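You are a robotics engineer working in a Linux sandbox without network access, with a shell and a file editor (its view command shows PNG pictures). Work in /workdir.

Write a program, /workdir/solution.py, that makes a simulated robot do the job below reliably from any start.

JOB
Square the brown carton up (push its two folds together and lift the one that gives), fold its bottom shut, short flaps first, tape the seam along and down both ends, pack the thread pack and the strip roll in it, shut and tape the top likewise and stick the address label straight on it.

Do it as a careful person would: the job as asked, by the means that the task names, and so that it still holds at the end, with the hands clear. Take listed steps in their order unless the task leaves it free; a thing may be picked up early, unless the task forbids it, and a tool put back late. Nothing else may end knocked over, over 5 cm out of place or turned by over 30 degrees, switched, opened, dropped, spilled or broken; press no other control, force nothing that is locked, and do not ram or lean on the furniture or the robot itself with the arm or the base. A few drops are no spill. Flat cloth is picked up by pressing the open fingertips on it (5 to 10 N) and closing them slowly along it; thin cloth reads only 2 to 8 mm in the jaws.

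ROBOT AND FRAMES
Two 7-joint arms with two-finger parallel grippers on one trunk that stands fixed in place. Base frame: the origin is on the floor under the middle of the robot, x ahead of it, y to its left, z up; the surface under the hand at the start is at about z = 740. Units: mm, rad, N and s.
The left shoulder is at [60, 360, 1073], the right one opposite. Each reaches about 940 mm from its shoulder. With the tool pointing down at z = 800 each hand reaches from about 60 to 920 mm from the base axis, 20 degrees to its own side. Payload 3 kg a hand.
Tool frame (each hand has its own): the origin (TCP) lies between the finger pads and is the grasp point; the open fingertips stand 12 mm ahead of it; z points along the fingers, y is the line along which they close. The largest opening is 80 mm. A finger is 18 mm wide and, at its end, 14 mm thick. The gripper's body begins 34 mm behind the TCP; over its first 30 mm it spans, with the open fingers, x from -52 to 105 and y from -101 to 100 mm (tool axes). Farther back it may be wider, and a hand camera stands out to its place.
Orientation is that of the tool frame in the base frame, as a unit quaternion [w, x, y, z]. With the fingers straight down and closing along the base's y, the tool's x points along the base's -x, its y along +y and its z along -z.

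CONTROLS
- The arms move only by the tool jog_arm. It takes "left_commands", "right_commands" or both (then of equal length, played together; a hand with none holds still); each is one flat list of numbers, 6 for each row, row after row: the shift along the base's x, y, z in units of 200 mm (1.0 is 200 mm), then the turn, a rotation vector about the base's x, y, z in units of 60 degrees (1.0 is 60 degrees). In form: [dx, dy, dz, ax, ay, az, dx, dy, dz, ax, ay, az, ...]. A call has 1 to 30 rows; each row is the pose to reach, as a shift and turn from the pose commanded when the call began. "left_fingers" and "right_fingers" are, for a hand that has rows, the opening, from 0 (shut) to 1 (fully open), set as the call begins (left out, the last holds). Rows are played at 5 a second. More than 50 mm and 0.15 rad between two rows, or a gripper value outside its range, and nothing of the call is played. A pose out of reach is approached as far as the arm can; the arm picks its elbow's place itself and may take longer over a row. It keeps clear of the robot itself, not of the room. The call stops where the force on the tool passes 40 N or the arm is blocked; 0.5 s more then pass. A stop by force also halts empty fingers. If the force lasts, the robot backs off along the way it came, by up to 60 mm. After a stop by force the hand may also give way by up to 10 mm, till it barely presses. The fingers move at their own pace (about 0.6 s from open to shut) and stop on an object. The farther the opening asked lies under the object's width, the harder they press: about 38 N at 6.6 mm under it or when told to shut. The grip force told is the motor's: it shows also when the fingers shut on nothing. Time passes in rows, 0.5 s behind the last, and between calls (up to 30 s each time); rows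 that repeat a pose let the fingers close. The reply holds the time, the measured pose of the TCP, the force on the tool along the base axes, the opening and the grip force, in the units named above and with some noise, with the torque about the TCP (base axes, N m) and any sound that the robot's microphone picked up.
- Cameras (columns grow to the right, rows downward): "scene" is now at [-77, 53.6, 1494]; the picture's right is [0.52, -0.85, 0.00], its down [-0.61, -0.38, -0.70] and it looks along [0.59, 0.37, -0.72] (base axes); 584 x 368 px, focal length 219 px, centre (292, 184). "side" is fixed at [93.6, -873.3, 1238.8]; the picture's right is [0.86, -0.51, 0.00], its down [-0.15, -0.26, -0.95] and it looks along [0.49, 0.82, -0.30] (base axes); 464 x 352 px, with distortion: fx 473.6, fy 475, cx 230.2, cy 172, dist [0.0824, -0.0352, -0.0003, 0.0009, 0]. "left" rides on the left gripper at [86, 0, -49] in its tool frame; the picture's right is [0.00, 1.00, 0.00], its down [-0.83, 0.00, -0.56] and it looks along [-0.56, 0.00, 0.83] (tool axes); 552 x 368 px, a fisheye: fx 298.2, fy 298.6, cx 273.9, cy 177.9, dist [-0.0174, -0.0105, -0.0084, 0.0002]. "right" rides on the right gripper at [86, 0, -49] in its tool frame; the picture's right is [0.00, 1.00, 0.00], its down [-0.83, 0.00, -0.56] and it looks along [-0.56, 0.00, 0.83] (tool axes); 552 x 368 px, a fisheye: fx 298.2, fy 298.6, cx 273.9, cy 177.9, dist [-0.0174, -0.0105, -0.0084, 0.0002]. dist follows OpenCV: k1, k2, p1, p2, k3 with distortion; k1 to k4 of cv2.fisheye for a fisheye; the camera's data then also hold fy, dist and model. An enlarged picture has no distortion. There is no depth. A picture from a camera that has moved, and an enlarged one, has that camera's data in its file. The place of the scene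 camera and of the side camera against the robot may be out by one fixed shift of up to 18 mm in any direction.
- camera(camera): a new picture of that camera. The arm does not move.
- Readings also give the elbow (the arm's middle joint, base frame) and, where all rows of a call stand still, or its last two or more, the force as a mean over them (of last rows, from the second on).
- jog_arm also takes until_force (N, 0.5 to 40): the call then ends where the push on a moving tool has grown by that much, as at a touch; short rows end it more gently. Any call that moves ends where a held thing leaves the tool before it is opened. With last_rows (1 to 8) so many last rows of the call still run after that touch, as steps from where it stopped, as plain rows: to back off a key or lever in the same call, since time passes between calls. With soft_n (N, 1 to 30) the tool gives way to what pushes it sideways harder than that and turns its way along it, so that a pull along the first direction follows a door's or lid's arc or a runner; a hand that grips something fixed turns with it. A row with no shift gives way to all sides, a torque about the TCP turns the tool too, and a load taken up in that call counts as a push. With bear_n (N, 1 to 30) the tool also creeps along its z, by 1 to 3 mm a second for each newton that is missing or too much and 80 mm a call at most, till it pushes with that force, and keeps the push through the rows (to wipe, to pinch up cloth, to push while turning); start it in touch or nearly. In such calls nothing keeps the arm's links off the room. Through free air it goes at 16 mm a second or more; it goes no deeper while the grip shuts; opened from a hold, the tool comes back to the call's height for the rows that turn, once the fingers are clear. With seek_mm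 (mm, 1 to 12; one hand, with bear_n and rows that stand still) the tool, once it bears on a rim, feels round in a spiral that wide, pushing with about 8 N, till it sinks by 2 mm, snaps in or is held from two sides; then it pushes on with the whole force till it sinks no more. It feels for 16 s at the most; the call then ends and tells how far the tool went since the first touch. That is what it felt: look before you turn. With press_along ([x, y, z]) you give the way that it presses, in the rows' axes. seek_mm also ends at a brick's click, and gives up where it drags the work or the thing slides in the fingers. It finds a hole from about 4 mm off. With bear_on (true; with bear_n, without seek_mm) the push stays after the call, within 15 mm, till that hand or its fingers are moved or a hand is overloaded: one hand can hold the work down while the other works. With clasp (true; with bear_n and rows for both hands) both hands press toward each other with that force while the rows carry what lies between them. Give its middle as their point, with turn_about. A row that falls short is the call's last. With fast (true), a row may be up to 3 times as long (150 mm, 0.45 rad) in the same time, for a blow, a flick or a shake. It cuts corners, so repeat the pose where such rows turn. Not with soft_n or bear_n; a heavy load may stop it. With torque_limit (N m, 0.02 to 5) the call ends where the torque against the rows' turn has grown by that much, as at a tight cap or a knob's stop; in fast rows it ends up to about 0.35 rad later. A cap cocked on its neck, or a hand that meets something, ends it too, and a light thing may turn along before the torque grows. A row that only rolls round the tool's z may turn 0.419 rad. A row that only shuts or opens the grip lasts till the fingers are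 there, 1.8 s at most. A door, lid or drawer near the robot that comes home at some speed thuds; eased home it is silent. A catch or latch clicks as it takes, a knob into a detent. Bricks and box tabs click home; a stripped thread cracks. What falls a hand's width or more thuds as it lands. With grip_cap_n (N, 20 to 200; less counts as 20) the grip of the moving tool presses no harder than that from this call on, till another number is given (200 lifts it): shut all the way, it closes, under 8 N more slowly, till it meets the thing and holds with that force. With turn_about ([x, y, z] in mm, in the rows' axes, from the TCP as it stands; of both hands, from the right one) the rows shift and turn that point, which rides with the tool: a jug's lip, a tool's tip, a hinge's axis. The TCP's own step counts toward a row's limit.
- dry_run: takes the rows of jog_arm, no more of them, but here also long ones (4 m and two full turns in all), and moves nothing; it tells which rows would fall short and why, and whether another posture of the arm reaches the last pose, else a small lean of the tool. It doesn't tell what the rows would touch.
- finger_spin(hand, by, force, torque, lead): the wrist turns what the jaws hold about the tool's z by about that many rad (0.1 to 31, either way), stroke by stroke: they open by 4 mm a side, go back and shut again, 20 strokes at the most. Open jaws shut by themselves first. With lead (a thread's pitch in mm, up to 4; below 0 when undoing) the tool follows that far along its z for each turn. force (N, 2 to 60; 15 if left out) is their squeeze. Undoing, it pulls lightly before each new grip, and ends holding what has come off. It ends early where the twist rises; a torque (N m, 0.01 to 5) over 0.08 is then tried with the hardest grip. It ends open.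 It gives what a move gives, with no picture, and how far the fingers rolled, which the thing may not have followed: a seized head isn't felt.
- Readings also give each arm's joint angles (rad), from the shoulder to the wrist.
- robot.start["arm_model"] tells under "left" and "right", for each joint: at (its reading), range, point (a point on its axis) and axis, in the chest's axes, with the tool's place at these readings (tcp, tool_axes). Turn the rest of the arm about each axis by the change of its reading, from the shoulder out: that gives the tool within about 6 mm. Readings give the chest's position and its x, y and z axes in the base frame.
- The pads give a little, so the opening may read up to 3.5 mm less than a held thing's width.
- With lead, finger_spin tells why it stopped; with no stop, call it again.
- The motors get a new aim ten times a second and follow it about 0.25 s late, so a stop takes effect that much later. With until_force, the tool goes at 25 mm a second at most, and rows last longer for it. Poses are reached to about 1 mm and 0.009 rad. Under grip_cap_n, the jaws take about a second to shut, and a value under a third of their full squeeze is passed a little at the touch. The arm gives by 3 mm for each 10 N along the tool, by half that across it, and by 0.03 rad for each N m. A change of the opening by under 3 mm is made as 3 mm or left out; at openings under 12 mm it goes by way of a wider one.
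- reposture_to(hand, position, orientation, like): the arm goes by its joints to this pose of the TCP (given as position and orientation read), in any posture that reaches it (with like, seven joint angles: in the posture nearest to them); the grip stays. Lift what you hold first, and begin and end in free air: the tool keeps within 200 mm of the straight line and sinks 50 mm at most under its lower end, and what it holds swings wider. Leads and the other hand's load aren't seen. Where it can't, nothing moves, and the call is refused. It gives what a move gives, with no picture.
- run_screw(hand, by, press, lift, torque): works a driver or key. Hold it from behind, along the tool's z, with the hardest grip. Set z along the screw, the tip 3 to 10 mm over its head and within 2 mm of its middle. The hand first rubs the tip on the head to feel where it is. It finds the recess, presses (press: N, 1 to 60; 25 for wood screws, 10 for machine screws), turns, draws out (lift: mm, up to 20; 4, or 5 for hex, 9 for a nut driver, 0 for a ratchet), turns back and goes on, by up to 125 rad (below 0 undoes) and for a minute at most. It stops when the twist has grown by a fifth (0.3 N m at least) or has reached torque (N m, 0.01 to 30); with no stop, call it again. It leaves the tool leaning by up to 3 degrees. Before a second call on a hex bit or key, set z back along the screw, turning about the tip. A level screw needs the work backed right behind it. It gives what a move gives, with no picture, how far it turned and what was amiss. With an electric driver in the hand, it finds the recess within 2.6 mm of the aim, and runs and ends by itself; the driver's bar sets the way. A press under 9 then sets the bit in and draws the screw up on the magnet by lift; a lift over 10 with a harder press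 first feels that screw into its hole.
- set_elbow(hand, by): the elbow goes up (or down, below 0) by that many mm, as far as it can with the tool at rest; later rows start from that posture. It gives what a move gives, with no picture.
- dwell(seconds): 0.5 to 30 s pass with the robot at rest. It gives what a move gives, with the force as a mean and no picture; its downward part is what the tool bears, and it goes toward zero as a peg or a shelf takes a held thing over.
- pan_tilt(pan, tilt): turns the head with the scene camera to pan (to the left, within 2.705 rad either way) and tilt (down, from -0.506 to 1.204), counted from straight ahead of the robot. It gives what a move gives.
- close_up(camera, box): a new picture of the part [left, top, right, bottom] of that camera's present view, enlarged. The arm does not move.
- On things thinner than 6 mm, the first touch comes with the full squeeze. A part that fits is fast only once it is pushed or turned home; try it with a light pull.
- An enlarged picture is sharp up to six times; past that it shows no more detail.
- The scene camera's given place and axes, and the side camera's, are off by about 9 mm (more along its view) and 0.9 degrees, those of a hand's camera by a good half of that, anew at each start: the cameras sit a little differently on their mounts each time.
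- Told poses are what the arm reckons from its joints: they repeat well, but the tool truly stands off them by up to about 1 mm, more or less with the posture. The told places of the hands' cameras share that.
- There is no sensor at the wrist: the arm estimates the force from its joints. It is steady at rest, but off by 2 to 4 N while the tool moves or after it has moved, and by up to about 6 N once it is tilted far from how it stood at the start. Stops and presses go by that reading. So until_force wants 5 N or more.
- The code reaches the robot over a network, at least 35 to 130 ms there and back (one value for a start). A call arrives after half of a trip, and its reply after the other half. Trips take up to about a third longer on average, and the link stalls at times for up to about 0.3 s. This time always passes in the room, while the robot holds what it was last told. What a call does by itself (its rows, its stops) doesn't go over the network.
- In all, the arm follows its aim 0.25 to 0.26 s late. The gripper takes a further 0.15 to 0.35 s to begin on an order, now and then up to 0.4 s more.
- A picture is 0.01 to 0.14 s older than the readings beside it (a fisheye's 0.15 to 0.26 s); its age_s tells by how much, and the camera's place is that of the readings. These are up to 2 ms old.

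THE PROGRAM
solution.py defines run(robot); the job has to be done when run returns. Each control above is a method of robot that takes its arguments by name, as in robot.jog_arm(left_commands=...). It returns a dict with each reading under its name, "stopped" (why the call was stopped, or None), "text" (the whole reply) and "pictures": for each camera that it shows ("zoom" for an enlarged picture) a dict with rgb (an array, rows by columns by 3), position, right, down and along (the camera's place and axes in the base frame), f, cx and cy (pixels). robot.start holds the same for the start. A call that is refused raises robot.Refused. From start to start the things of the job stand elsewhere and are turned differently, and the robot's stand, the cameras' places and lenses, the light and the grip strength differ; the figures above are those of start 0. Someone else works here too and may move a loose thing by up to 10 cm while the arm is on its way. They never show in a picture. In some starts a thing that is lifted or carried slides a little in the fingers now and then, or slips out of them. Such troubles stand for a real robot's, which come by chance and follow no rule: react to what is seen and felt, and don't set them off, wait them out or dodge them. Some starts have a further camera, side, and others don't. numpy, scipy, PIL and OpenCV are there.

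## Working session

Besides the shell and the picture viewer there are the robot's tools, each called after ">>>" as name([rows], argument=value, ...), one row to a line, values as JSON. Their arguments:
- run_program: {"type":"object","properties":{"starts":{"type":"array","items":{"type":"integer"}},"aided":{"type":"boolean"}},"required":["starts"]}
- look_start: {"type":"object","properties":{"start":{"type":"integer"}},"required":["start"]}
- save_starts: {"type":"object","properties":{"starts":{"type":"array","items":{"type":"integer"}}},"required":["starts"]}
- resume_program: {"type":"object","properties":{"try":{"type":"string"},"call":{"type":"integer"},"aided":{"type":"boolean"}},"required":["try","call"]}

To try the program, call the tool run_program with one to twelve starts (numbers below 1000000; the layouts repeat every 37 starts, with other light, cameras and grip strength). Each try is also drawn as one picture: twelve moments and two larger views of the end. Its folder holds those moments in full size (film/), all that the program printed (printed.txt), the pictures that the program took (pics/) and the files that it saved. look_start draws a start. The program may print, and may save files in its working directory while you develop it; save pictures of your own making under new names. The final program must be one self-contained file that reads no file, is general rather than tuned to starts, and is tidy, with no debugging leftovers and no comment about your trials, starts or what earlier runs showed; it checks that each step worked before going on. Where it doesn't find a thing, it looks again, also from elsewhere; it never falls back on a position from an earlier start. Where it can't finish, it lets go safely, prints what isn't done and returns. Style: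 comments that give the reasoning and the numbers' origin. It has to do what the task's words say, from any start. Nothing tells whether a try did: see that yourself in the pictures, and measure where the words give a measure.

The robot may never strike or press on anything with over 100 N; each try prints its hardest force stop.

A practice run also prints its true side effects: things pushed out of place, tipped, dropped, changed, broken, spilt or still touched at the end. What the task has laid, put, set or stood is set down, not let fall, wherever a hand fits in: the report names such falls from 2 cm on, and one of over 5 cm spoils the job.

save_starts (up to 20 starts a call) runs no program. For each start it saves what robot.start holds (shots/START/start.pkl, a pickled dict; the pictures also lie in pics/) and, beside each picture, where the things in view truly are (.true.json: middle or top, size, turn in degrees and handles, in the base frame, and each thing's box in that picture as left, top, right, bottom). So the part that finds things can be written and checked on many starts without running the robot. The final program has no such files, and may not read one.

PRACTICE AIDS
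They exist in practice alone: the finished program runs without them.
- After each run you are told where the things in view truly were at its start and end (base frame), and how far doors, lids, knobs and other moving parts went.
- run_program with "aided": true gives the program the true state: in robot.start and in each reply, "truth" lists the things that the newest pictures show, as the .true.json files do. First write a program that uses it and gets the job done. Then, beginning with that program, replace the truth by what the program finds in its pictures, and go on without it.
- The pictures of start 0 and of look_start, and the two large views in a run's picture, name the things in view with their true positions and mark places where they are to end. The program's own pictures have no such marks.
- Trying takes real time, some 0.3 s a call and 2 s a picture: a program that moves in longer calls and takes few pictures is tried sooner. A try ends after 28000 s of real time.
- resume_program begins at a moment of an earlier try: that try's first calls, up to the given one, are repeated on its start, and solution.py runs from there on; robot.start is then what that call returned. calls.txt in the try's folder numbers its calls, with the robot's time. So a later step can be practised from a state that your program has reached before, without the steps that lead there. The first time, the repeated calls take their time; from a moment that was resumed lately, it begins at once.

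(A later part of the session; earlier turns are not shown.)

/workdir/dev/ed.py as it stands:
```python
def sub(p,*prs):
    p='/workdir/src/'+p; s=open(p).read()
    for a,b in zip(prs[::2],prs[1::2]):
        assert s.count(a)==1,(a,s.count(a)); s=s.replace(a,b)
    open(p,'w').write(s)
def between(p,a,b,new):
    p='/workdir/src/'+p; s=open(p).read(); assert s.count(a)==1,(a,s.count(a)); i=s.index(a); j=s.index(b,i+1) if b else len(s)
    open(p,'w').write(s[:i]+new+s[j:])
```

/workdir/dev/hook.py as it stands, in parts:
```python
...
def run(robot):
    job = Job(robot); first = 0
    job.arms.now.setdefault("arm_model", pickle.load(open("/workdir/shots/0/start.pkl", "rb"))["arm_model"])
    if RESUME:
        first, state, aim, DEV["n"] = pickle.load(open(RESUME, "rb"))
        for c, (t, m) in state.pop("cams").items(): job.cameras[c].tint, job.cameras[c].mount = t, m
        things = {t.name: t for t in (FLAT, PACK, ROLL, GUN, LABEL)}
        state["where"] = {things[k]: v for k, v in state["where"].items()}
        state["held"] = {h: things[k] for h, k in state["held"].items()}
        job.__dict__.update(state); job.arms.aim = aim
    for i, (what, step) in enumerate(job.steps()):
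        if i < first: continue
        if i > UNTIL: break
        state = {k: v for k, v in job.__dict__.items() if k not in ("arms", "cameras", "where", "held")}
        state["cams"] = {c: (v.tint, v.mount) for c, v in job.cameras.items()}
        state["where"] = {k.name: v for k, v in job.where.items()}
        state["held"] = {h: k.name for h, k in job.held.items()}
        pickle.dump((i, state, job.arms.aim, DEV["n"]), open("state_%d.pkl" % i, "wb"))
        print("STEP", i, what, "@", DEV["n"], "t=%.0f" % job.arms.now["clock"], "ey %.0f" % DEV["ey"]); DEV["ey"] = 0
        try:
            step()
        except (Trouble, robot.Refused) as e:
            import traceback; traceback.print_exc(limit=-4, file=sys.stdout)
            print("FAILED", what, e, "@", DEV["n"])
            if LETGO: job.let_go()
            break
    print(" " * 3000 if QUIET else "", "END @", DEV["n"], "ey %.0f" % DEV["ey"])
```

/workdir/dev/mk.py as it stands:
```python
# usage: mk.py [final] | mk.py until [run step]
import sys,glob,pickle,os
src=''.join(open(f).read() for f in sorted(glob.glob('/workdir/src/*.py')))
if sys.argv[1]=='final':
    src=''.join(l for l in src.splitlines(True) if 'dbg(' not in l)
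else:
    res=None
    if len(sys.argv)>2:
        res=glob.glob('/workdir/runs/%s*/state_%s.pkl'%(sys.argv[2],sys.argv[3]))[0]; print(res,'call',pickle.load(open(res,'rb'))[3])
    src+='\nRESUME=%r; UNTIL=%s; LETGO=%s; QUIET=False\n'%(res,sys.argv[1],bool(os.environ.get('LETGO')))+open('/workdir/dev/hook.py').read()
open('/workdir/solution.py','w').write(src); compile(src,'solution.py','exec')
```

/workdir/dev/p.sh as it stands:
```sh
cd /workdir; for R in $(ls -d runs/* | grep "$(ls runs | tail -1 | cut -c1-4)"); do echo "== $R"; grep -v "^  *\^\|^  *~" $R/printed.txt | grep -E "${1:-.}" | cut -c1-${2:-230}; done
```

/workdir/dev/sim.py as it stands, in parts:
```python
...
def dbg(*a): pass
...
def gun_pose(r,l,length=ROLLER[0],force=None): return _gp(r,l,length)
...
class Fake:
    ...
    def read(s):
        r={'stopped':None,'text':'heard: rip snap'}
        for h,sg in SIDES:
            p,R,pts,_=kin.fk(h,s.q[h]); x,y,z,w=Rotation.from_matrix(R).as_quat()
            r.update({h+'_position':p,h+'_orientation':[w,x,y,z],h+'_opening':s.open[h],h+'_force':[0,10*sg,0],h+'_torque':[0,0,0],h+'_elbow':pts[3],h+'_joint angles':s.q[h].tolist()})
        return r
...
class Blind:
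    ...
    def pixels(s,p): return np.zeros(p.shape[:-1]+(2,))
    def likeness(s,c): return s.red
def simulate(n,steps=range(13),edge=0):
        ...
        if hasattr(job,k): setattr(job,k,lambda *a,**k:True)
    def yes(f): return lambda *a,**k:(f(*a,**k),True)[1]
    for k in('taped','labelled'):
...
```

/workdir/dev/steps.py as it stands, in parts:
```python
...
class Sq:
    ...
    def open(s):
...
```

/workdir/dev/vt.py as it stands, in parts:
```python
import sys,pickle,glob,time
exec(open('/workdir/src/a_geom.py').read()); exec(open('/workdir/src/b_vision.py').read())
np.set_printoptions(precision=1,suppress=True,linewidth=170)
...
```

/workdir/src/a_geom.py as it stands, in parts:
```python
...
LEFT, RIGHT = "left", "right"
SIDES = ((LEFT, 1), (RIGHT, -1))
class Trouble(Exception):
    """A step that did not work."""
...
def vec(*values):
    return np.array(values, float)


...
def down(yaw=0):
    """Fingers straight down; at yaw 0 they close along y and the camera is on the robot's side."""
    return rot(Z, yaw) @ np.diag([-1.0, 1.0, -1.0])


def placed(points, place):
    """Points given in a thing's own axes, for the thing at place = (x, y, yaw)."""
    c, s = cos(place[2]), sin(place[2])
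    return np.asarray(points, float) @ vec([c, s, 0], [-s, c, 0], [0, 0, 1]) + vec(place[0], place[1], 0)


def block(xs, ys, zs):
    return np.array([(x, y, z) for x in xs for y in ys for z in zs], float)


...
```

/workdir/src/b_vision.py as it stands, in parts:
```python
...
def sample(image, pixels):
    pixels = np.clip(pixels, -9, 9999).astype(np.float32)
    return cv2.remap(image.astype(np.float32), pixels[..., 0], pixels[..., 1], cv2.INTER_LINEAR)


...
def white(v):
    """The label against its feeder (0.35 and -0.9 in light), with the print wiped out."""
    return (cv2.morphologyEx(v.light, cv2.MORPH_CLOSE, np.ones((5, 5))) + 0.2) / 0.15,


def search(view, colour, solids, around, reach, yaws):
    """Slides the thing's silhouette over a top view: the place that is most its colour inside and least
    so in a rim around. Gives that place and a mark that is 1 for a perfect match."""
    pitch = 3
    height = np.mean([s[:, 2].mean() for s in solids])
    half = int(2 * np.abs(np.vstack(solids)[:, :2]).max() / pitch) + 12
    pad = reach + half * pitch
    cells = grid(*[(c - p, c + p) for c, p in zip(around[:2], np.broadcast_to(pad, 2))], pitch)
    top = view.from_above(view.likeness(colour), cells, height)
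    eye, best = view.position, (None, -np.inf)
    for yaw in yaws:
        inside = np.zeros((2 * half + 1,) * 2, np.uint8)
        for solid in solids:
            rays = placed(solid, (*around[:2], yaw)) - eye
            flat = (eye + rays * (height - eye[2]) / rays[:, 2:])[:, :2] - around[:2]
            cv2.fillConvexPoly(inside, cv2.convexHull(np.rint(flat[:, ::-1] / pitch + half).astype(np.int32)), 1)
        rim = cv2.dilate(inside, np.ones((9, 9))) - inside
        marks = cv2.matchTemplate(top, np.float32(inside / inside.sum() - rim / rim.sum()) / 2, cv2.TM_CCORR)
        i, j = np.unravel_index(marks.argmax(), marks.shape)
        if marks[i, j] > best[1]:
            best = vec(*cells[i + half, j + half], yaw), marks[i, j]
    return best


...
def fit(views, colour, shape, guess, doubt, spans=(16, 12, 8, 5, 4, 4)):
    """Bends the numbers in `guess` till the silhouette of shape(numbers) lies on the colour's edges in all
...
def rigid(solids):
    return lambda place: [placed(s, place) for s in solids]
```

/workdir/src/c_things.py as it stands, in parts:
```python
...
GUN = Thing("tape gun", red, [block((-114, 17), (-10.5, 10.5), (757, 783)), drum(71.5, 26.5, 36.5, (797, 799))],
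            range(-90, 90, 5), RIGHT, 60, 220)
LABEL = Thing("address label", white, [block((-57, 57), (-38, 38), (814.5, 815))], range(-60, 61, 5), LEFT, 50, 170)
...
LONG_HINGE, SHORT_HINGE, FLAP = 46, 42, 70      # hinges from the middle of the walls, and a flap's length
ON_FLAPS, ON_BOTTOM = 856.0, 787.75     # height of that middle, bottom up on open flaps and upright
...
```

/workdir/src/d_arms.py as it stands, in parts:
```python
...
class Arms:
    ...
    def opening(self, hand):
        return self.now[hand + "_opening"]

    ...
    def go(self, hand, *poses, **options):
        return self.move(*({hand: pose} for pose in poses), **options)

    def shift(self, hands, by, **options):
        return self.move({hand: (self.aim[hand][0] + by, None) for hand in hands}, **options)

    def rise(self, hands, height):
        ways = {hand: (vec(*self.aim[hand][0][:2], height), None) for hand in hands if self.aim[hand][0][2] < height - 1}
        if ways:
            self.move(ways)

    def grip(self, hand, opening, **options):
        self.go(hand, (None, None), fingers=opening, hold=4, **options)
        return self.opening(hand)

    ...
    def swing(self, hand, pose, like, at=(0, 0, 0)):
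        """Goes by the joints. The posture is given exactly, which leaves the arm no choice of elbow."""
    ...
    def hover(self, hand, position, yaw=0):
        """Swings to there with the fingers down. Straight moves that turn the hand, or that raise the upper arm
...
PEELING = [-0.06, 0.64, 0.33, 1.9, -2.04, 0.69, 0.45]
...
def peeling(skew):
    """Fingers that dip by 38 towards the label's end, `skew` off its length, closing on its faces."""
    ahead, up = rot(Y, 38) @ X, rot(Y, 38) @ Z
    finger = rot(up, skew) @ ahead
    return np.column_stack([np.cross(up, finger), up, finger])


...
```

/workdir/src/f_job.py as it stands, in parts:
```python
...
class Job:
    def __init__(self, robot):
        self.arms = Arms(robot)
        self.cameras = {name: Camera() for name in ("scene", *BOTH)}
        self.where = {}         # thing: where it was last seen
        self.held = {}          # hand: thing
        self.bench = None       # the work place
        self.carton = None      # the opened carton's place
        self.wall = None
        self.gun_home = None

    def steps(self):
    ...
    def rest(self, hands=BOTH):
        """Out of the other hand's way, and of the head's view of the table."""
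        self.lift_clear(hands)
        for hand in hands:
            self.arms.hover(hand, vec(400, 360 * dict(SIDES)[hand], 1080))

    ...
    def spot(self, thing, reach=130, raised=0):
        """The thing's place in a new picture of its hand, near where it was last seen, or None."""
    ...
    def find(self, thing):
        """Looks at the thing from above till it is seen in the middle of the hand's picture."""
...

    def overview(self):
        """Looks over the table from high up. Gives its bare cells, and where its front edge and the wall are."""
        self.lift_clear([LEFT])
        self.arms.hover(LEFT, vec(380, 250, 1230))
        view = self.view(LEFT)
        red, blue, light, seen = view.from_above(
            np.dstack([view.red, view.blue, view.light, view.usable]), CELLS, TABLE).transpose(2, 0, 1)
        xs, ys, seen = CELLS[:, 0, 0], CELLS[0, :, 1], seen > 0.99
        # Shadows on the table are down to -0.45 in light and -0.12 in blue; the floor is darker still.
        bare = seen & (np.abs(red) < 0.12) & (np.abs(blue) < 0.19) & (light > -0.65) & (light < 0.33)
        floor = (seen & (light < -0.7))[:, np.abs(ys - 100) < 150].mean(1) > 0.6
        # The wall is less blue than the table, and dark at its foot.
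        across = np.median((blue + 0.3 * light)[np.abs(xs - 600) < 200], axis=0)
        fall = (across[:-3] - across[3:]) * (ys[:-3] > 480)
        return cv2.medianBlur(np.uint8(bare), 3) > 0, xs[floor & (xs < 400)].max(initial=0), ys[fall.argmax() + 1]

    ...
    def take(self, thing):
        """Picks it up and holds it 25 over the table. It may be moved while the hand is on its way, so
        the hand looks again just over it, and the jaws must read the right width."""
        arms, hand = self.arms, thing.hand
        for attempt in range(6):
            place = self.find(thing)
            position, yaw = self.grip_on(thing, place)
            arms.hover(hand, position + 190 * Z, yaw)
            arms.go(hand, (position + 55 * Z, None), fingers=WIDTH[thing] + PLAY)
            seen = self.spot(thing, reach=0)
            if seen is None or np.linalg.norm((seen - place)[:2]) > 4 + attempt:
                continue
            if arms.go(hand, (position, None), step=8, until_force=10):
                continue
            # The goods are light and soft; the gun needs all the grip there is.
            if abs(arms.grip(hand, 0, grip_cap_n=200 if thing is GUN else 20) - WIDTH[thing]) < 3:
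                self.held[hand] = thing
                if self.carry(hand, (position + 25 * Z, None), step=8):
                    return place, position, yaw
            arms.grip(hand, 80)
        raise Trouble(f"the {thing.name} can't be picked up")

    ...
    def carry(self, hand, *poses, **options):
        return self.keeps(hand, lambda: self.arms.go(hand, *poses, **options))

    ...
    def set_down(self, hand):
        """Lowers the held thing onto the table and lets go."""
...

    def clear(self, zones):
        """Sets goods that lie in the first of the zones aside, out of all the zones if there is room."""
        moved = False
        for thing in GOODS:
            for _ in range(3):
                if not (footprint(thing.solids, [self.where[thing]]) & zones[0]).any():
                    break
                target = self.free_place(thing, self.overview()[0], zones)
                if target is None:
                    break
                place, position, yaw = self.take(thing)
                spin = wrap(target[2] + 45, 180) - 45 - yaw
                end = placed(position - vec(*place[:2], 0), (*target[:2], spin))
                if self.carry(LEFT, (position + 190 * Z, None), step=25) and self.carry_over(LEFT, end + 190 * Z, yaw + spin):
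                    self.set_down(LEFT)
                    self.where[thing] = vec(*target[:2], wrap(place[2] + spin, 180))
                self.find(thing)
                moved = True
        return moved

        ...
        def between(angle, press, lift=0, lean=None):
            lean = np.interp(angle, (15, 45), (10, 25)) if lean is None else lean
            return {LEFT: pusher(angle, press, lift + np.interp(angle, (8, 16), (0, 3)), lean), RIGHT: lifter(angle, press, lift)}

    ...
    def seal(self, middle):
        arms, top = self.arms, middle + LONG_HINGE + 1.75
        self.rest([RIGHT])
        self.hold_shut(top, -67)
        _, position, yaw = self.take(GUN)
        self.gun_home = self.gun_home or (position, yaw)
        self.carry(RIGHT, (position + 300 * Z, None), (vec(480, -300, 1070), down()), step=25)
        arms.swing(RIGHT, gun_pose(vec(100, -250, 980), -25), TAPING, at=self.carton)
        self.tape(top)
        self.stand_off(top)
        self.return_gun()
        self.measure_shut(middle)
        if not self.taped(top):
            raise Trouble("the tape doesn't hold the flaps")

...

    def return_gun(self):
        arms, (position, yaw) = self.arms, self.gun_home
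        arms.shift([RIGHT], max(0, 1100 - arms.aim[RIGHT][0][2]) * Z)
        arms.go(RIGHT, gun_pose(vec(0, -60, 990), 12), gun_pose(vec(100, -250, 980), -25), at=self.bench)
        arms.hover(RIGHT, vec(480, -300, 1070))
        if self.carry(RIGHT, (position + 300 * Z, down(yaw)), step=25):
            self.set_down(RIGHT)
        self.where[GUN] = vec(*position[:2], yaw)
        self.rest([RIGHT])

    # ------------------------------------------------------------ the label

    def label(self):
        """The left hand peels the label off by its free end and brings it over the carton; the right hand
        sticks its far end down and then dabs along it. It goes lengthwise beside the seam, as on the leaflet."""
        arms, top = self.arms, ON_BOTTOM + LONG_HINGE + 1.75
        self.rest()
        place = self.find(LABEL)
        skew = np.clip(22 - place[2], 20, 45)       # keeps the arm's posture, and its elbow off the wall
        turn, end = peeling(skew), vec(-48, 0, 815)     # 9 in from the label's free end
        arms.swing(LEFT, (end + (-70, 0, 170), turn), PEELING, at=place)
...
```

View /tmp/m.png

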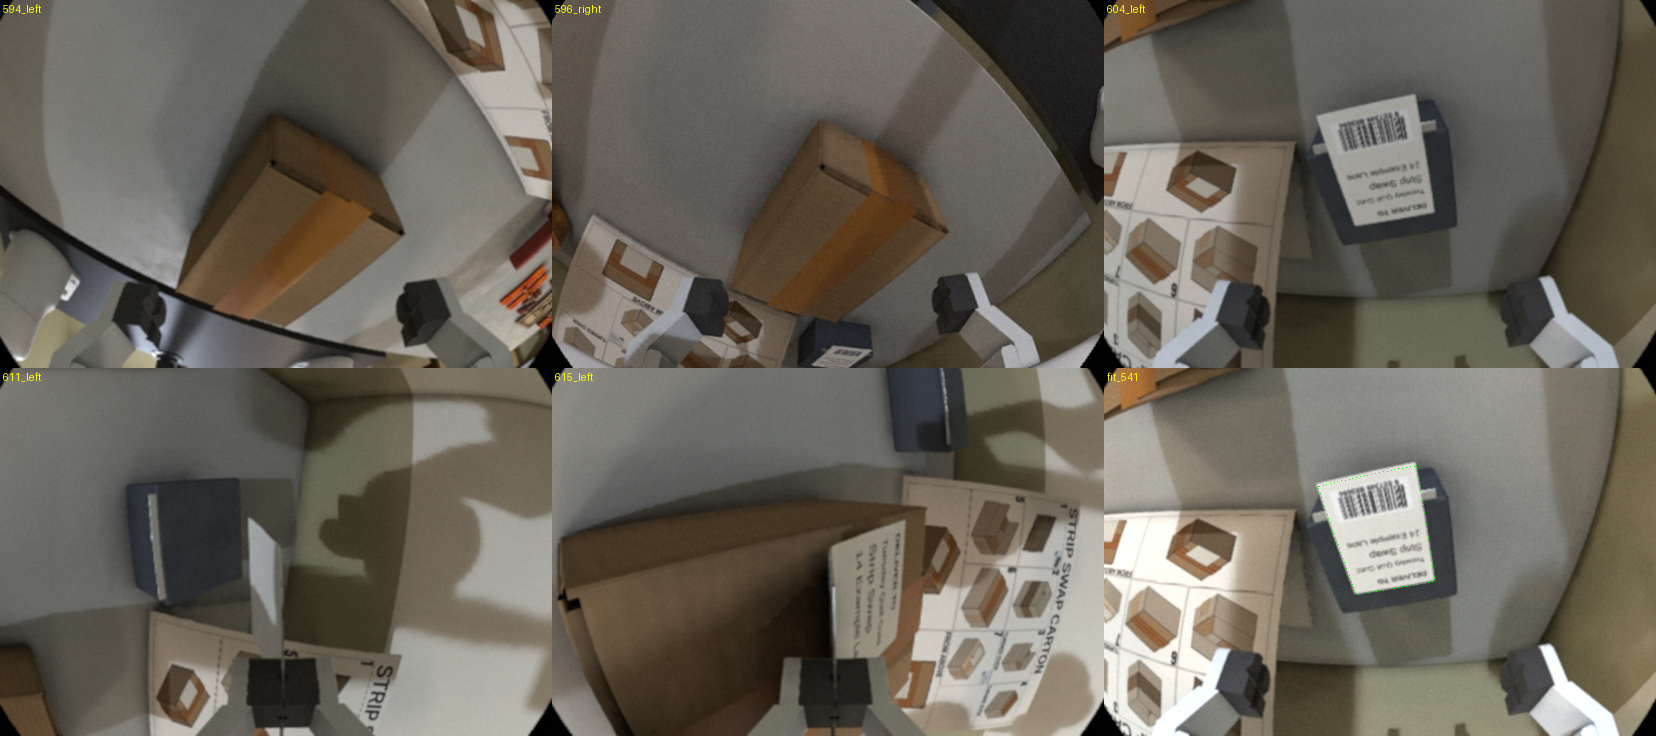

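```bash
cd /workdir && python3 - <<'E'
exec(open('dev/ed.py').read())
between('f_job.py','    def label(self):',None,'''    def peel(self):
        """The left hand takes the label by its free end and draws it up off the feeder. Gives the hand's
        turn in the label's axes."""
        arms, end = self.arms, vec(-48, 0, 815)     # 9 in from that end
        for attempt in range(4):
            place = self.find(LABEL)
            turn = peeling(np.clip(22 - place[2], 20, 45))      # keeps the arm's posture, and its elbow off the wall
            arms.swing(LEFT, (end + (-70, 0, 170), turn), PEELING, at=place)
            arms.go(LEFT, (end + (-70, 0, 110), turn), at=place, fingers=36, step=20)
            if not self.still_at(LABEL, place, 5 + attempt):
                continue
            arms.go(LEFT, (end + (-50, 0, 3), turn), at=place, step=20)
            arms.go(LEFT, (end + 3 * Z, turn), (end + 22 * Z, turn), at=place, step=6, hold=1)
            arms.grip(LEFT, 0, grip_cap_n=200)
            arms.go(LEFT, *((end + (-back, 0, up), turn) for back, up in ((10, 40), (25, 70), (40, 110), (60, 200))),
                    at=place, step=10)
            if self.paper_share(placed(block(range(-20, 51, 10), range(-30, 31, 10), (815,)), place)) < 0.6:
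                return turn
        raise Trouble("the label doesn't come off its feeder")

    def paper_share(self, points):
        view = self.view(LEFT)
        share = np.mean(sample(view.likeness(paper), view.pixels(points)[None]) > 0)
        dbg(self, "paper", share)
        return share

    def label(self):
        """The left hand lays the label down, far end first; the right hand presses that end on and then
        dabs all over it. It goes lengthwise beside the seam, as on the leaflet."""
        arms, middle = self.arms, vec(0, 30, ON_BOTTOM + LONG_HINGE + 1.75)
        self.rest()
        turn = self.peel()

        def over(x, y, z, turn=None):
            return middle + (x, y, z), turn

        arms.go(LEFT, over(-18, 100, 150, turn), over(-18, 0, 110), at=self.carton, hold=2)
        # The label hangs from the fingers; they go back as they sink, so that it lies down flat.
        arms.go(LEFT, over(-19, 0, 85), over(-30, 0, 68), over(-39, 0, 48), over(-46, 0, 27), at=self.carton, step=5, hold=1)
        if self.paper_share(placed(middle + block(range(20, 51, 10), range(-30, 31, 10), (0,)), self.carton)) < 0.5:
            raise Trouble("the label didn't come along")
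        arms.go(RIGHT, over(97, -180, 130, down(90)), over(42, 0, 60, down(180)), over(42, 0, 25), at=self.carton, fingers=0)
        arms.go(RIGHT, over(42, 0, 8), at=self.carton, step=3, hold=2)      # 4 into the top, about 12 N
        arms.go(LEFT, over(-45, 0, 29), at=self.carton, fingers=14, hold=3)
        arms.go(LEFT, over(-58, 0, 32), over(-83, 0, 40), at=self.carton, step=3)
        arms.go(LEFT, over(-83, 130, 45), over(-60, 200, 160), at=self.carton)
        self.rest([LEFT])
        for x, y in ((17, 0), (-13, 0), (-43, 0), (-43, 22), (0, 22), (43, 22), (43, -22), (0, -22), (-43, -22)):
            arms.shift([RIGHT], 20 * Z, step=10)
            arms.go(RIGHT, over(x, y, 28), over(x, y, 17), at=self.carton, step=15)
            arms.go(RIGHT, over(x, y, 8), at=self.carton, step=3, hold=2)
        arms.shift([RIGHT], 20 * Z, step=10)
        arms.go(RIGHT, over(57, -140, 150, down(90)), at=self.carton)
        self.rest([RIGHT])
        if not self.labelled(middle):
            raise Trouble("the label isn't straight on the carton")
        self.rest()

    def labelled(self, middle):
        self.arms.hover(LEFT, placed(middle + (-50, 0, 170), self.carton))
        self.arms.grip(LEFT, 80)
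        aim = vec(*placed(middle, self.carton)[:2], self.carton[2])
        place, share = fit([self.view(LEFT)], paper, rigid([LABEL.solids[0] + (middle[2] - LABEL.top) * Z]), aim, (10, 10, 5))
        dbg(self, "label", place - aim, share)
        return share > 0.5 and abs(place[2] - aim[2]) < 5

    # ------------------------------------------------------------ giving up

    def let_go(self):
        """Puts back what the hands hold and takes them clear, each as far as it can be done."""
        for hand, side in SIDES:
            try:
                if hand not in self.held:
                    self.arms.grip(hand, max(self.arms.opening(hand), 30))
                    self.arms.shift([hand], vec(0, 15 * side, 30), step=5)
                elif hand == RIGHT:
                    self.return_gun()
                else:
                    self.put_back(hand)
                self.rest([hand])
            except (Trouble, self.arms.robot.Refused) as trouble:
                print(f"The {hand} hand can't get clear: {trouble}")


def run(robot):
    job = Job(robot)
    steps = job.steps()
    for number, (_, step) in enumerate(steps):
        try:
            step()
        except (Trouble, robot.Refused) as trouble:
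            print(f"Stopped: {trouble}. Not done: {'; '.join(what for what, _ in steps[number:])}.")
            job.let_go()
            return
    print("The carton is packed, taped and labelled.")
''')
between('f_job.py','    def return_gun(self):','    # ------------------------------------------------------------ the label','''    def return_gun(self):
        arms = self.arms
        arms.rise([RIGHT], 1100)
        arms.go(RIGHT, gun_pose(vec(0, -60, 990), 12), gun_pose(vec(100, -250, 980), -25), at=self.bench)
        arms.hover(RIGHT, vec(480, -300, 1070))
        self.put_back(RIGHT)
        self.rest([RIGHT])

''')
sub('f_job.py','''        self.gun_home = None
''','''        self.home = {}          # thing: its place, and the hand's position and yaw, when it was first taken
''',
'''        _, position, yaw = self.take(GUN)
        self.gun_home = self.gun_home or (position, yaw)
''','''        _, position, _ = self.take(GUN)
''',
'''            seen = self.spot(thing, reach=0)
            if seen is None or np.linalg.norm((seen - place)[:2]) > 4 + attempt:
                continue
''','''            if not self.still_at(thing, place, 4 + attempt):
                continue
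''',
'''                self.held[hand] = thing
''','''                self.held[hand] = thing
                if thing is not GUN or GUN not in self.home:
                    self.home[thing] = place, position, yaw
''',
'''        self.home = {}          # thing: its place, and the hand's position and yaw, when it was first taken
''','''        self.home = {}          # thing: its place, and the hand's position and yaw, to put it back
''',
'''    def overview(self):''','''    def still_at(self, thing, place, tolerance):
        seen = self.spot(thing, reach=0)
        return seen is not None and np.linalg.norm((seen - place)[:2]) < tolerance

    def overview(self):''',
'''    def clear(self, zones):''','''    def put_back(self, hand):
        thing = self.held[hand]
        place, position, yaw = self.home[thing]
        self.arms.rise([hand], 1000)
        if self.carry(hand, (position + 300 * Z, down(yaw)), step=25):
            self.set_down(hand)
            self.where[thing] = place

    def clear(self, zones):''')
sub('b_vision.py','''def search(view''','''def paper(v):
    """The label against the carton too."""
    return *white(v), (0.09 - v.red) / 0.04


def search(view''')
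E
sed -i 's/QUIET=False/QUIET=True/' dev/mk.py; python3 dev/mk.py 12 073 12;  OMP_NUM_THREADS=1 python3 dev/sim.py 12 15 2 6 13
```

```text
/workdir/runs/073_start15/state_12.pkl call 535
2 TROUBLE stick the label on the label didn't come along
6 TROUBLE stick the label on the label didn't come along
15 TROUBLE stick the label on the label didn't come along
13 TROUBLE stick the label on the label didn't come along
0 clear/set_down lgap 5.00 address label #55 starts [15] 1 [ 0.11  0.59 -0.14  2.05  0.16  0.51 -0.15]
12 label/peel~ wall -5.22 hand #333 starts [6] 1 [-0.05  0.43 -0.05  1.76 -0.73  0.84  0.06]
```

```bash
cd /workdir && sed -i "s/    def yes(f)/    ps=job.paper_share; job.paper_share=lambda p:(ps(p),0.55)[1]\n    def yes(f)/" dev/sim.py && OMP_NUM_THREADS=1 python3 dev/sim.py 12 | cut -c1-200
```

```text
12 label lmarg 0.00 4 #364 starts [0, 1, 4, 5, 7] 31 [ 0.02 -0.67  0.43  3.04 -1.53  0.43  0.43]
12 label lerr -42.75 0 #364 starts [16, 22, 32, 11, 1] 30 [ 0.01 -0.8   0.33  3.04 -1.43  0.38  0.21]
12 label/rest~ lmarg 0.05 4 #365 starts [32, 34, 18, 1, 33] 30 [ 0.02 -0.78  0.28  2.99 -1.25  0.48  0.18]
12 label/peel~ wall -5.22 hand #333 starts [6] 1 [-0.05  0.43 -0.05  1.76 -0.73  0.84  0.06]
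0 clear/set_down lgap 5.00 address label #55 starts [36, 27, 24, 26, 17] 7 [ 0.42  0.75 -0.16  1.76  0.18  0.65  0.17]
0 lay_out/find~ wall 6.74 elbow #3 starts [27] 1 [ 0.5  -0.3  -0.1   2.36  0.01  1.08  0.39]
0 lay_out/clear~ wall 4.29 elbow #27 starts [27] 1 [ 0.49 -0.32  0.02  2.18  0.09  1.28  0.47]
0 drag/rest~ wall 4.81 elbow #53 starts [29] 1 [ 0.45 -0.34 -0.28  2.72 -0.01  0.76 -0.43]
12 label/peel wall 6.70 elbow #377 starts [29] 1 [-0.24  0.63  0.27  2.   -2.29  0.63  0.66]
```

>>> resume_program(try="073_start15", call=535, aided=true)

```text
start 15: the program ran to its end; ended at 1112 s after 25 calls; force stops 0; side effects: swap label is still touched; picture: runs/074_start15/film.png
truly, at the start (base frame, mm): brown carton middle [565.0, 38.0, 742.0], turned -90.0 degrees; thread pack middle [479.0, 334.0, 765.0], turned -77.0 degrees; brown carton inside top [525.0, 38.0, 813.0], turned -90.0 degrees; strip roll middle [562.0, 255.0, 765.0], turned -103.0 degrees; address label middle [686.0, 255.0, 815.0], turned -78.0 degrees; brown carton back bottom flap middle [483.0, -102.0, 751.0], turned to 0.0 degrees (shut 90.0, open 0.0); brown carton back wall middle [565.0, -102.0, 751.0], turned to 178.0 degrees (shut 90.0, open 0.0); brown carton right bottom flap middle [487.0, -132.0, 744.0], turned to -0.0 degrees (shut 90.0, open 0.0); brown carton right wall middle [565.0, -132.0, 744.0], turned to 2.0 degrees (shut 90.0, open 0.0); brown carton back top flap middle [646.0, -102.0, 751.0], turned to 0.0 degrees (shut 90.0, open 0.0); brown carton right top flap middle [642.0, -132.0, 744.0], turned to -0.0 degrees (shut 90.0, open 0.0); brown carton front bottom flap middle [483.0, 38.0, 742.0], turned to 0.0 degrees (shut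 90.0, open 0.0); carton leaflet middle [782.0, -50.0, 873.0], turned -92.0 degrees; brown carton left bottom flap middle [487.0, 68.0, 748.0], turned to 0.0 degrees (shut 90.0, open 0.0); brown carton left wall middle [565.0, 68.0, 748.0], turned to 2.0 degrees (shut 90.0, open 0.0); brown carton front top flap middle [646.0, 38.0, 742.0], turned to 0.0 degrees (shut 90.0, open 0.0)
truly, at the end (base frame, mm): brown carton middle [433.0, 132.0, 787.0], turned 2.0 degrees; address label middle [437.0, 90.0, 836.0], turned -87.0 degrees; brown carton right top flap middle [503.0, 62.0, 829.0], turned to 89.9 degrees (shut 90.0, open 0.0); brown carton front top flap middle [434.0, 97.0, 833.0], turned to 90.3 degrees (shut 90.0, open 0.0); brown carton back top flap middle [439.0, 24.0, 833.0], turned to 90.3 degrees (shut 90.0, open 0.0); brown carton right wall middle [538.0, 64.0, 787.0], turned to 88.8 degrees (shut 90.0, open 0.0); brown carton left top flap middle [370.0, 59.0, 829.0], turned to 89.9 degrees (shut 90.0, open 0.0); brown carton back wall middle [440.0, -11.0, 788.0], turned to 91.2 degrees (shut 90.0, open 0.0); brown carton left bottom flap middle [370.0, 59.0, 745.0], turned to 89.7 degrees (shut 90.0, open 0.0); brown carton left wall middle [335.0, 57.0, 787.0], turned to 88.8 degrees (shut 90.0, open 0.0); label feeder middle [711.0, 261.0, 777.0], turned -78.0 degrees; carton leaflet middle [782.0, -50.0, 873.0], turned -92.0 degrees
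truly, parts that move: brown carton back bottom flap turns from 90 (shut) to 0 (open) degrees: 0 at the start, 0 to 90.2 on the way, 90 at the end; brown carton back wall turns from 90 (shut) to 0 (open) degrees: 178 at the start, 91.2 to 178 on the way, 91.2 at the end; brown carton right bottom flap turns from 90 (shut) to 0 (open) degrees: -0 at the start, -0 to -0 on the way, -0 at the end; brown carton right wall turns from 90 (shut) to 0 (open) degrees: 2 at the start, 2 to 88.8 on the way, 88.8 at the end; brown carton back top flap turns from 90 (shut) to 0 (open) degrees: 0 at the start, 0 to 90.3 on the way, 90.3 at the end; brown carton right top flap turns from 90 (shut) to 0 (open) degrees: -0 at the start, -0 to 90 on the way, 89.9 at the end; brown carton front bottom flap turns from 90 (shut) to 0 (open) degrees: 0 at the start, 0 to 90.2 on the way, 90 at the end; brown carton left bottom flap turns from 90 (shut) to 0 (open) degrees: 0 at the start, 0 to 89.7 on the way, 89.7 at the end
                                                                                                                                                                                                                                                                                                                                                                                                                                                                                                                                                                                                                                                                                                                                                                                                                                                                                                                                                                                                                                                                                                                                                                                                                                                                                                                                                                                                                                   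                                                                                                                                                                                                                                                                                                                                                                                                                                                                                                                                                                                                                                                                                                                                                                                                                                                                                                                                                                                                                                                                                                                                                END @ 560 ey 369
```

```bash
cd /workdir && sh dev/p.sh . 200 | grep -v "^   " | head; python3 - <<'E'
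exec(open('dev/ed.py').read())
sub('f_job.py','''        arms.go(LEFT, over(-83, 130, 45), over(-60, 200, 160), at=self.carton)
        self.rest([LEFT])
        for x, y in ((17, 0), (-13, 0), (-43, 0), (-43, 22), (0, 22), (43, 22), (43, -22), (0, -22), (-43, -22)):
            arms.shift([RIGHT], 20 * Z, step=10)
            arms.go(RIGHT, over(x, y, 28), over(x, y, 17), at=self.carton, step=15)
            arms.go(RIGHT, over(x, y, 8), at=self.carton, step=3, hold=2)
        arms.shift([RIGHT], 20 * Z, step=10)
''','''        arms.go(RIGHT, over(42, 0, 28), over(110, -110, 60), at=self.carton, step=20)        # lets the left hand rise
        arms.go(LEFT, over(-70, 0, 85), over(0, 150, 160), at=self.carton)
        self.rest([LEFT])
        for x, y in ((17, 0), (-13, 0), (-43, 0), (-43, 22), (0, 22), (43, 22), (43, -22), (0, -22), (-43, -22)):
            arms.go(RIGHT, over(x, y, 28), over(x, y, 17), at=self.carton, step=15)
            arms.go(RIGHT, over(x, y, 8), at=self.carton, step=3, hold=2)
            arms.shift([RIGHT], 20 * Z, step=10)
''')
E
OMP_NUM_THREADS=1 python3 dev/sim.py 12 0 1 16 22 32 | cut -c1-200; python3 dev/mk.py 12 073 12; sed -i 's/print(" " \* 3000 if QUIET else "", /print("\\n" * 3000 if QUIET else "", /' dev/hook.py; sed -i 's/grep -v "^  \*/grep -v "^ *$\\|^  */' dev/p.sh; cat dev/p.sh; python3 dev/mk.py 12 073 12
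```

```text
== runs/074_start15
STEP 12 stick the label on @ 535 t=1058 ey 0
  #541 spot address label [686.5 255.5  12.7] share 0.67 err [0.5 0.5 0.7]
  #545 spot address label [685.5 256.7  12.4] share 0.62 err [-0.5  1.7  0.4]
  #551 paper 0.0 || C [434.0, 131.0, 787.0] y2.0 t90 btf:90 bw:91 fbf:90 ftf:90 ltf:90 lw:88 rtf:90 rw:88
  #555 paper 0.6428571428571429 || C [433.0, 131.0, 787.0] y2.0 t90 btf:90 bw:91 fbf:90 ftf:90 lbf:89 ltf:90 lw:88 rtf:90
  #560 jog_arm left hand out of reach, approached as far as the arm can: row 6 (row 6: joint 4 at its end (1 is at the shoulder); short by 33.0 mm and 0.0 rad)
Traceback (most recent call last):
  File "solution.py", line 1347, in label
  File "solution.py", line 391, in go
/workdir/runs/073_start15/state_12.pkl call 535
cd /workdir; for R in $(ls -d runs/* | grep "$(ls runs | tail -1 | cut -c1-4)"); do echo "== $R"; grep -v "^ *$\|^  *\^\|^  *~" $R/printed.txt | grep -E "${1:-.}" | cut -c1-${2:-230}; done
/workdir/runs/073_start15/state_12.pkl call 535
```

>>> resume_program(try="073_start15", call=535, aided=true)

```text
start 15: the program ran to its end; ended at 1169 s after 62 calls; force stops 0; side effects: none; picture: runs/075_start15/film.png
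truly, at the start (base frame, mm): brown carton middle [565.0, 38.0, 742.0], turned -90.0 degrees; thread pack middle [479.0, 334.0, 765.0], turned -77.0 degrees; brown carton inside top [525.0, 38.0, 813.0], turned -90.0 degrees; strip roll middle [562.0, 255.0, 765.0], turned -103.0 degrees; address label middle [686.0, 255.0, 815.0], turned -78.0 degrees; brown carton back bottom flap middle [483.0, -102.0, 751.0], turned to 0.0 degrees (shut 90.0, open 0.0); brown carton back wall middle [565.0, -102.0, 751.0], turned to 178.0 degrees (shut 90.0, open 0.0); brown carton right bottom flap middle [487.0, -132.0, 744.0], turned to -0.0 degrees (shut 90.0, open 0.0); brown carton right wall middle [565.0, -132.0, 744.0], turned to 2.0 degrees (shut 90.0, open 0.0); brown carton back top flap middle [646.0, -102.0, 751.0], turned to 0.0 degrees (shut 90.0, open 0.0); brown carton right top flap middle [642.0, -132.0, 744.0], turned to -0.0 degrees (shut 90.0, open 0.0); brown carton front bottom flap middle [483.0, 38.0, 742.0], turned to 0.0 degrees (shut 90.0, open 0.0); carton leaflet middle [782.0, -50.0, 873.0], turned -92.0 degrees; brown carton left bottom flap middle [487.0, 68.0, 748.0], turned to 0.0 degrees (shut 90.0, open 0.0); brown carton left wall middle [565.0, 68.0, 748.0], turned to 2.0 degrees (shut 90.0, open 0.0); brown carton front top flap middle [646.0, 38.0, 742.0], turned to 0.0 degrees (shut 90.0, open 0.0)
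truly, at the end (base frame, mm): brown carton middle [433.0, 132.0, 787.0], turned 2.0 degrees; address label middle [437.0, 90.0, 835.0], turned -88.0 degrees; brown carton front top flap middle [435.0, 96.0, 833.0], turned to 90.3 degrees (shut 90.0, open 0.0); brown carton left top flap middle [371.0, 58.0, 829.0], turned to 89.9 degrees (shut 90.0, open 0.0); brown carton right top flap middle [503.0, 61.0, 829.0], turned to 89.9 degrees (shut 90.0, open 0.0); brown carton back top flap middle [439.0, 24.0, 833.0], turned to 90.2 degrees (shut 90.0, open 0.0); brown carton left wall middle [335.0, 57.0, 787.0], turned to 88.8 degrees (shut 90.0, open 0.0); brown carton right wall middle [539.0, 63.0, 787.0], turned to 88.8 degrees (shut 90.0, open 0.0); label feeder middle [711.0, 261.0, 777.0], turned -78.0 degrees; orange border strip middle [562.0, -610.0, 751.0], turned -91.0 degrees
truly, parts that move: brown carton back bottom flap turns from 90 (shut) to 0 (open) degrees: 0 at the start, 0 to 0 on the way, 0 at the end; brown carton back wall turns from 90 (shut) to 0 (open) degrees: 178 at the start, 91.2 to 178 on the way, 91.2 at the end; brown carton right bottom flap turns from 90 (shut) to 0 (open) degrees: -0 at the start, -0 to -0 on the way, -0 at the end; brown carton right wall turns from 90 (shut) to 0 (open) degrees: 2 at the start, 2 to 88.8 on the way, 88.8 at the end; brown carton back top flap turns from 90 (shut) to 0 (open) degrees: 0 at the start, 0 to 90.3 on the way, 90.2 at the end; brown carton right top flap turns from 90 (shut) to 0 (open) degrees: -0 at the start, -0 to 90 on the way, 89.9 at the end; brown carton front bottom flap turns from 90 (shut) to 0 (open) degrees: 0 at the start, 0 to 90 on the way, 90 at the end; brown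 carton left bottom flap turns from 90 (shut) to 0 (open) degrees: 0 at the start, 0 to 89.7 on the way, 89.7 at the end







































































































































































































































































































































































































































































































































































































































































































































































































































































































































































































































































































































































































































































































































































































































































































































































































































































































































































































































































































































































































































































































































































































































































































































































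










































































































































































































 END @ 597 ey 363
```

```bash
cd /workdir && sed -i 's/print("\\n" \* 3000 if QUIET else "", /print(" " * 3000 if QUIET else "", /' dev/hook.py; sh dev/p.sh 'paper|label|FAIL' 120; cd runs/075_start15; cp $(ls fit_*.png | tail -1) /tmp/m.png; cd ../..; python3 dev/mk.py 12
```

```text
== runs/075_start15
STEP 12 stick the label on @ 535 t=1058 ey 0
  #541 spot address label [686.8 255.7  12.8] share 0.67 err [0.8 0.7 0.8]
  #545 spot address label [685.3 256.7  12.4] share 0.66 err [-0.7  1.7  0.4]
  #551 paper 0.0 || C [434.0, 131.0, 787.0] y2.0 t90 btf:90 bw:91 ftf:90 ltf:90 lw:88 rtf:90 rw:88
  #555 paper 0.6428571428571429 || C [433.0, 131.0, 787.0] y2.0 t90 btf:90 bw:91 ftf:90 lbf:89 ltf:90 lw:88 rw:88
  #595 label [-0.9  0.5 -0.3] 1.0 || C [433.0, 132.0, 787.0] y2.0 t90 btf:90 bw:91 ftf:90 ltf:89 lw:88 rw:88
```

View /tmp/m.png

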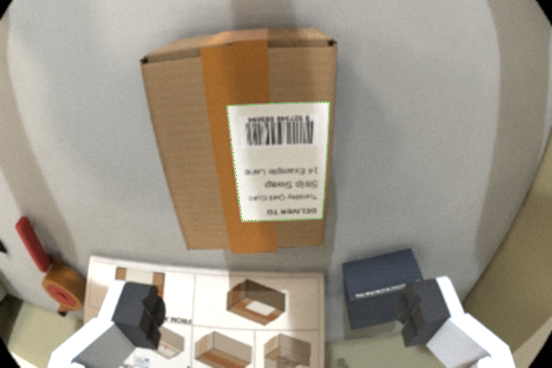

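```bash
cd /workdir && python3 - <<'E'
exec(open('dev/ed.py').read())
sub('f_job.py','''        share = np.mean(sample(view.likeness(paper), view.pixels(points)[None]) > 0)
''','''        likeness = sample(view.likeness(paper), view.pixels(points)[None])
        share = np.sum(likeness > 0) / max(np.count_nonzero(likeness), 1)
''')
E
python3 dev/mk.py 12; nproc
```

```text
2
```

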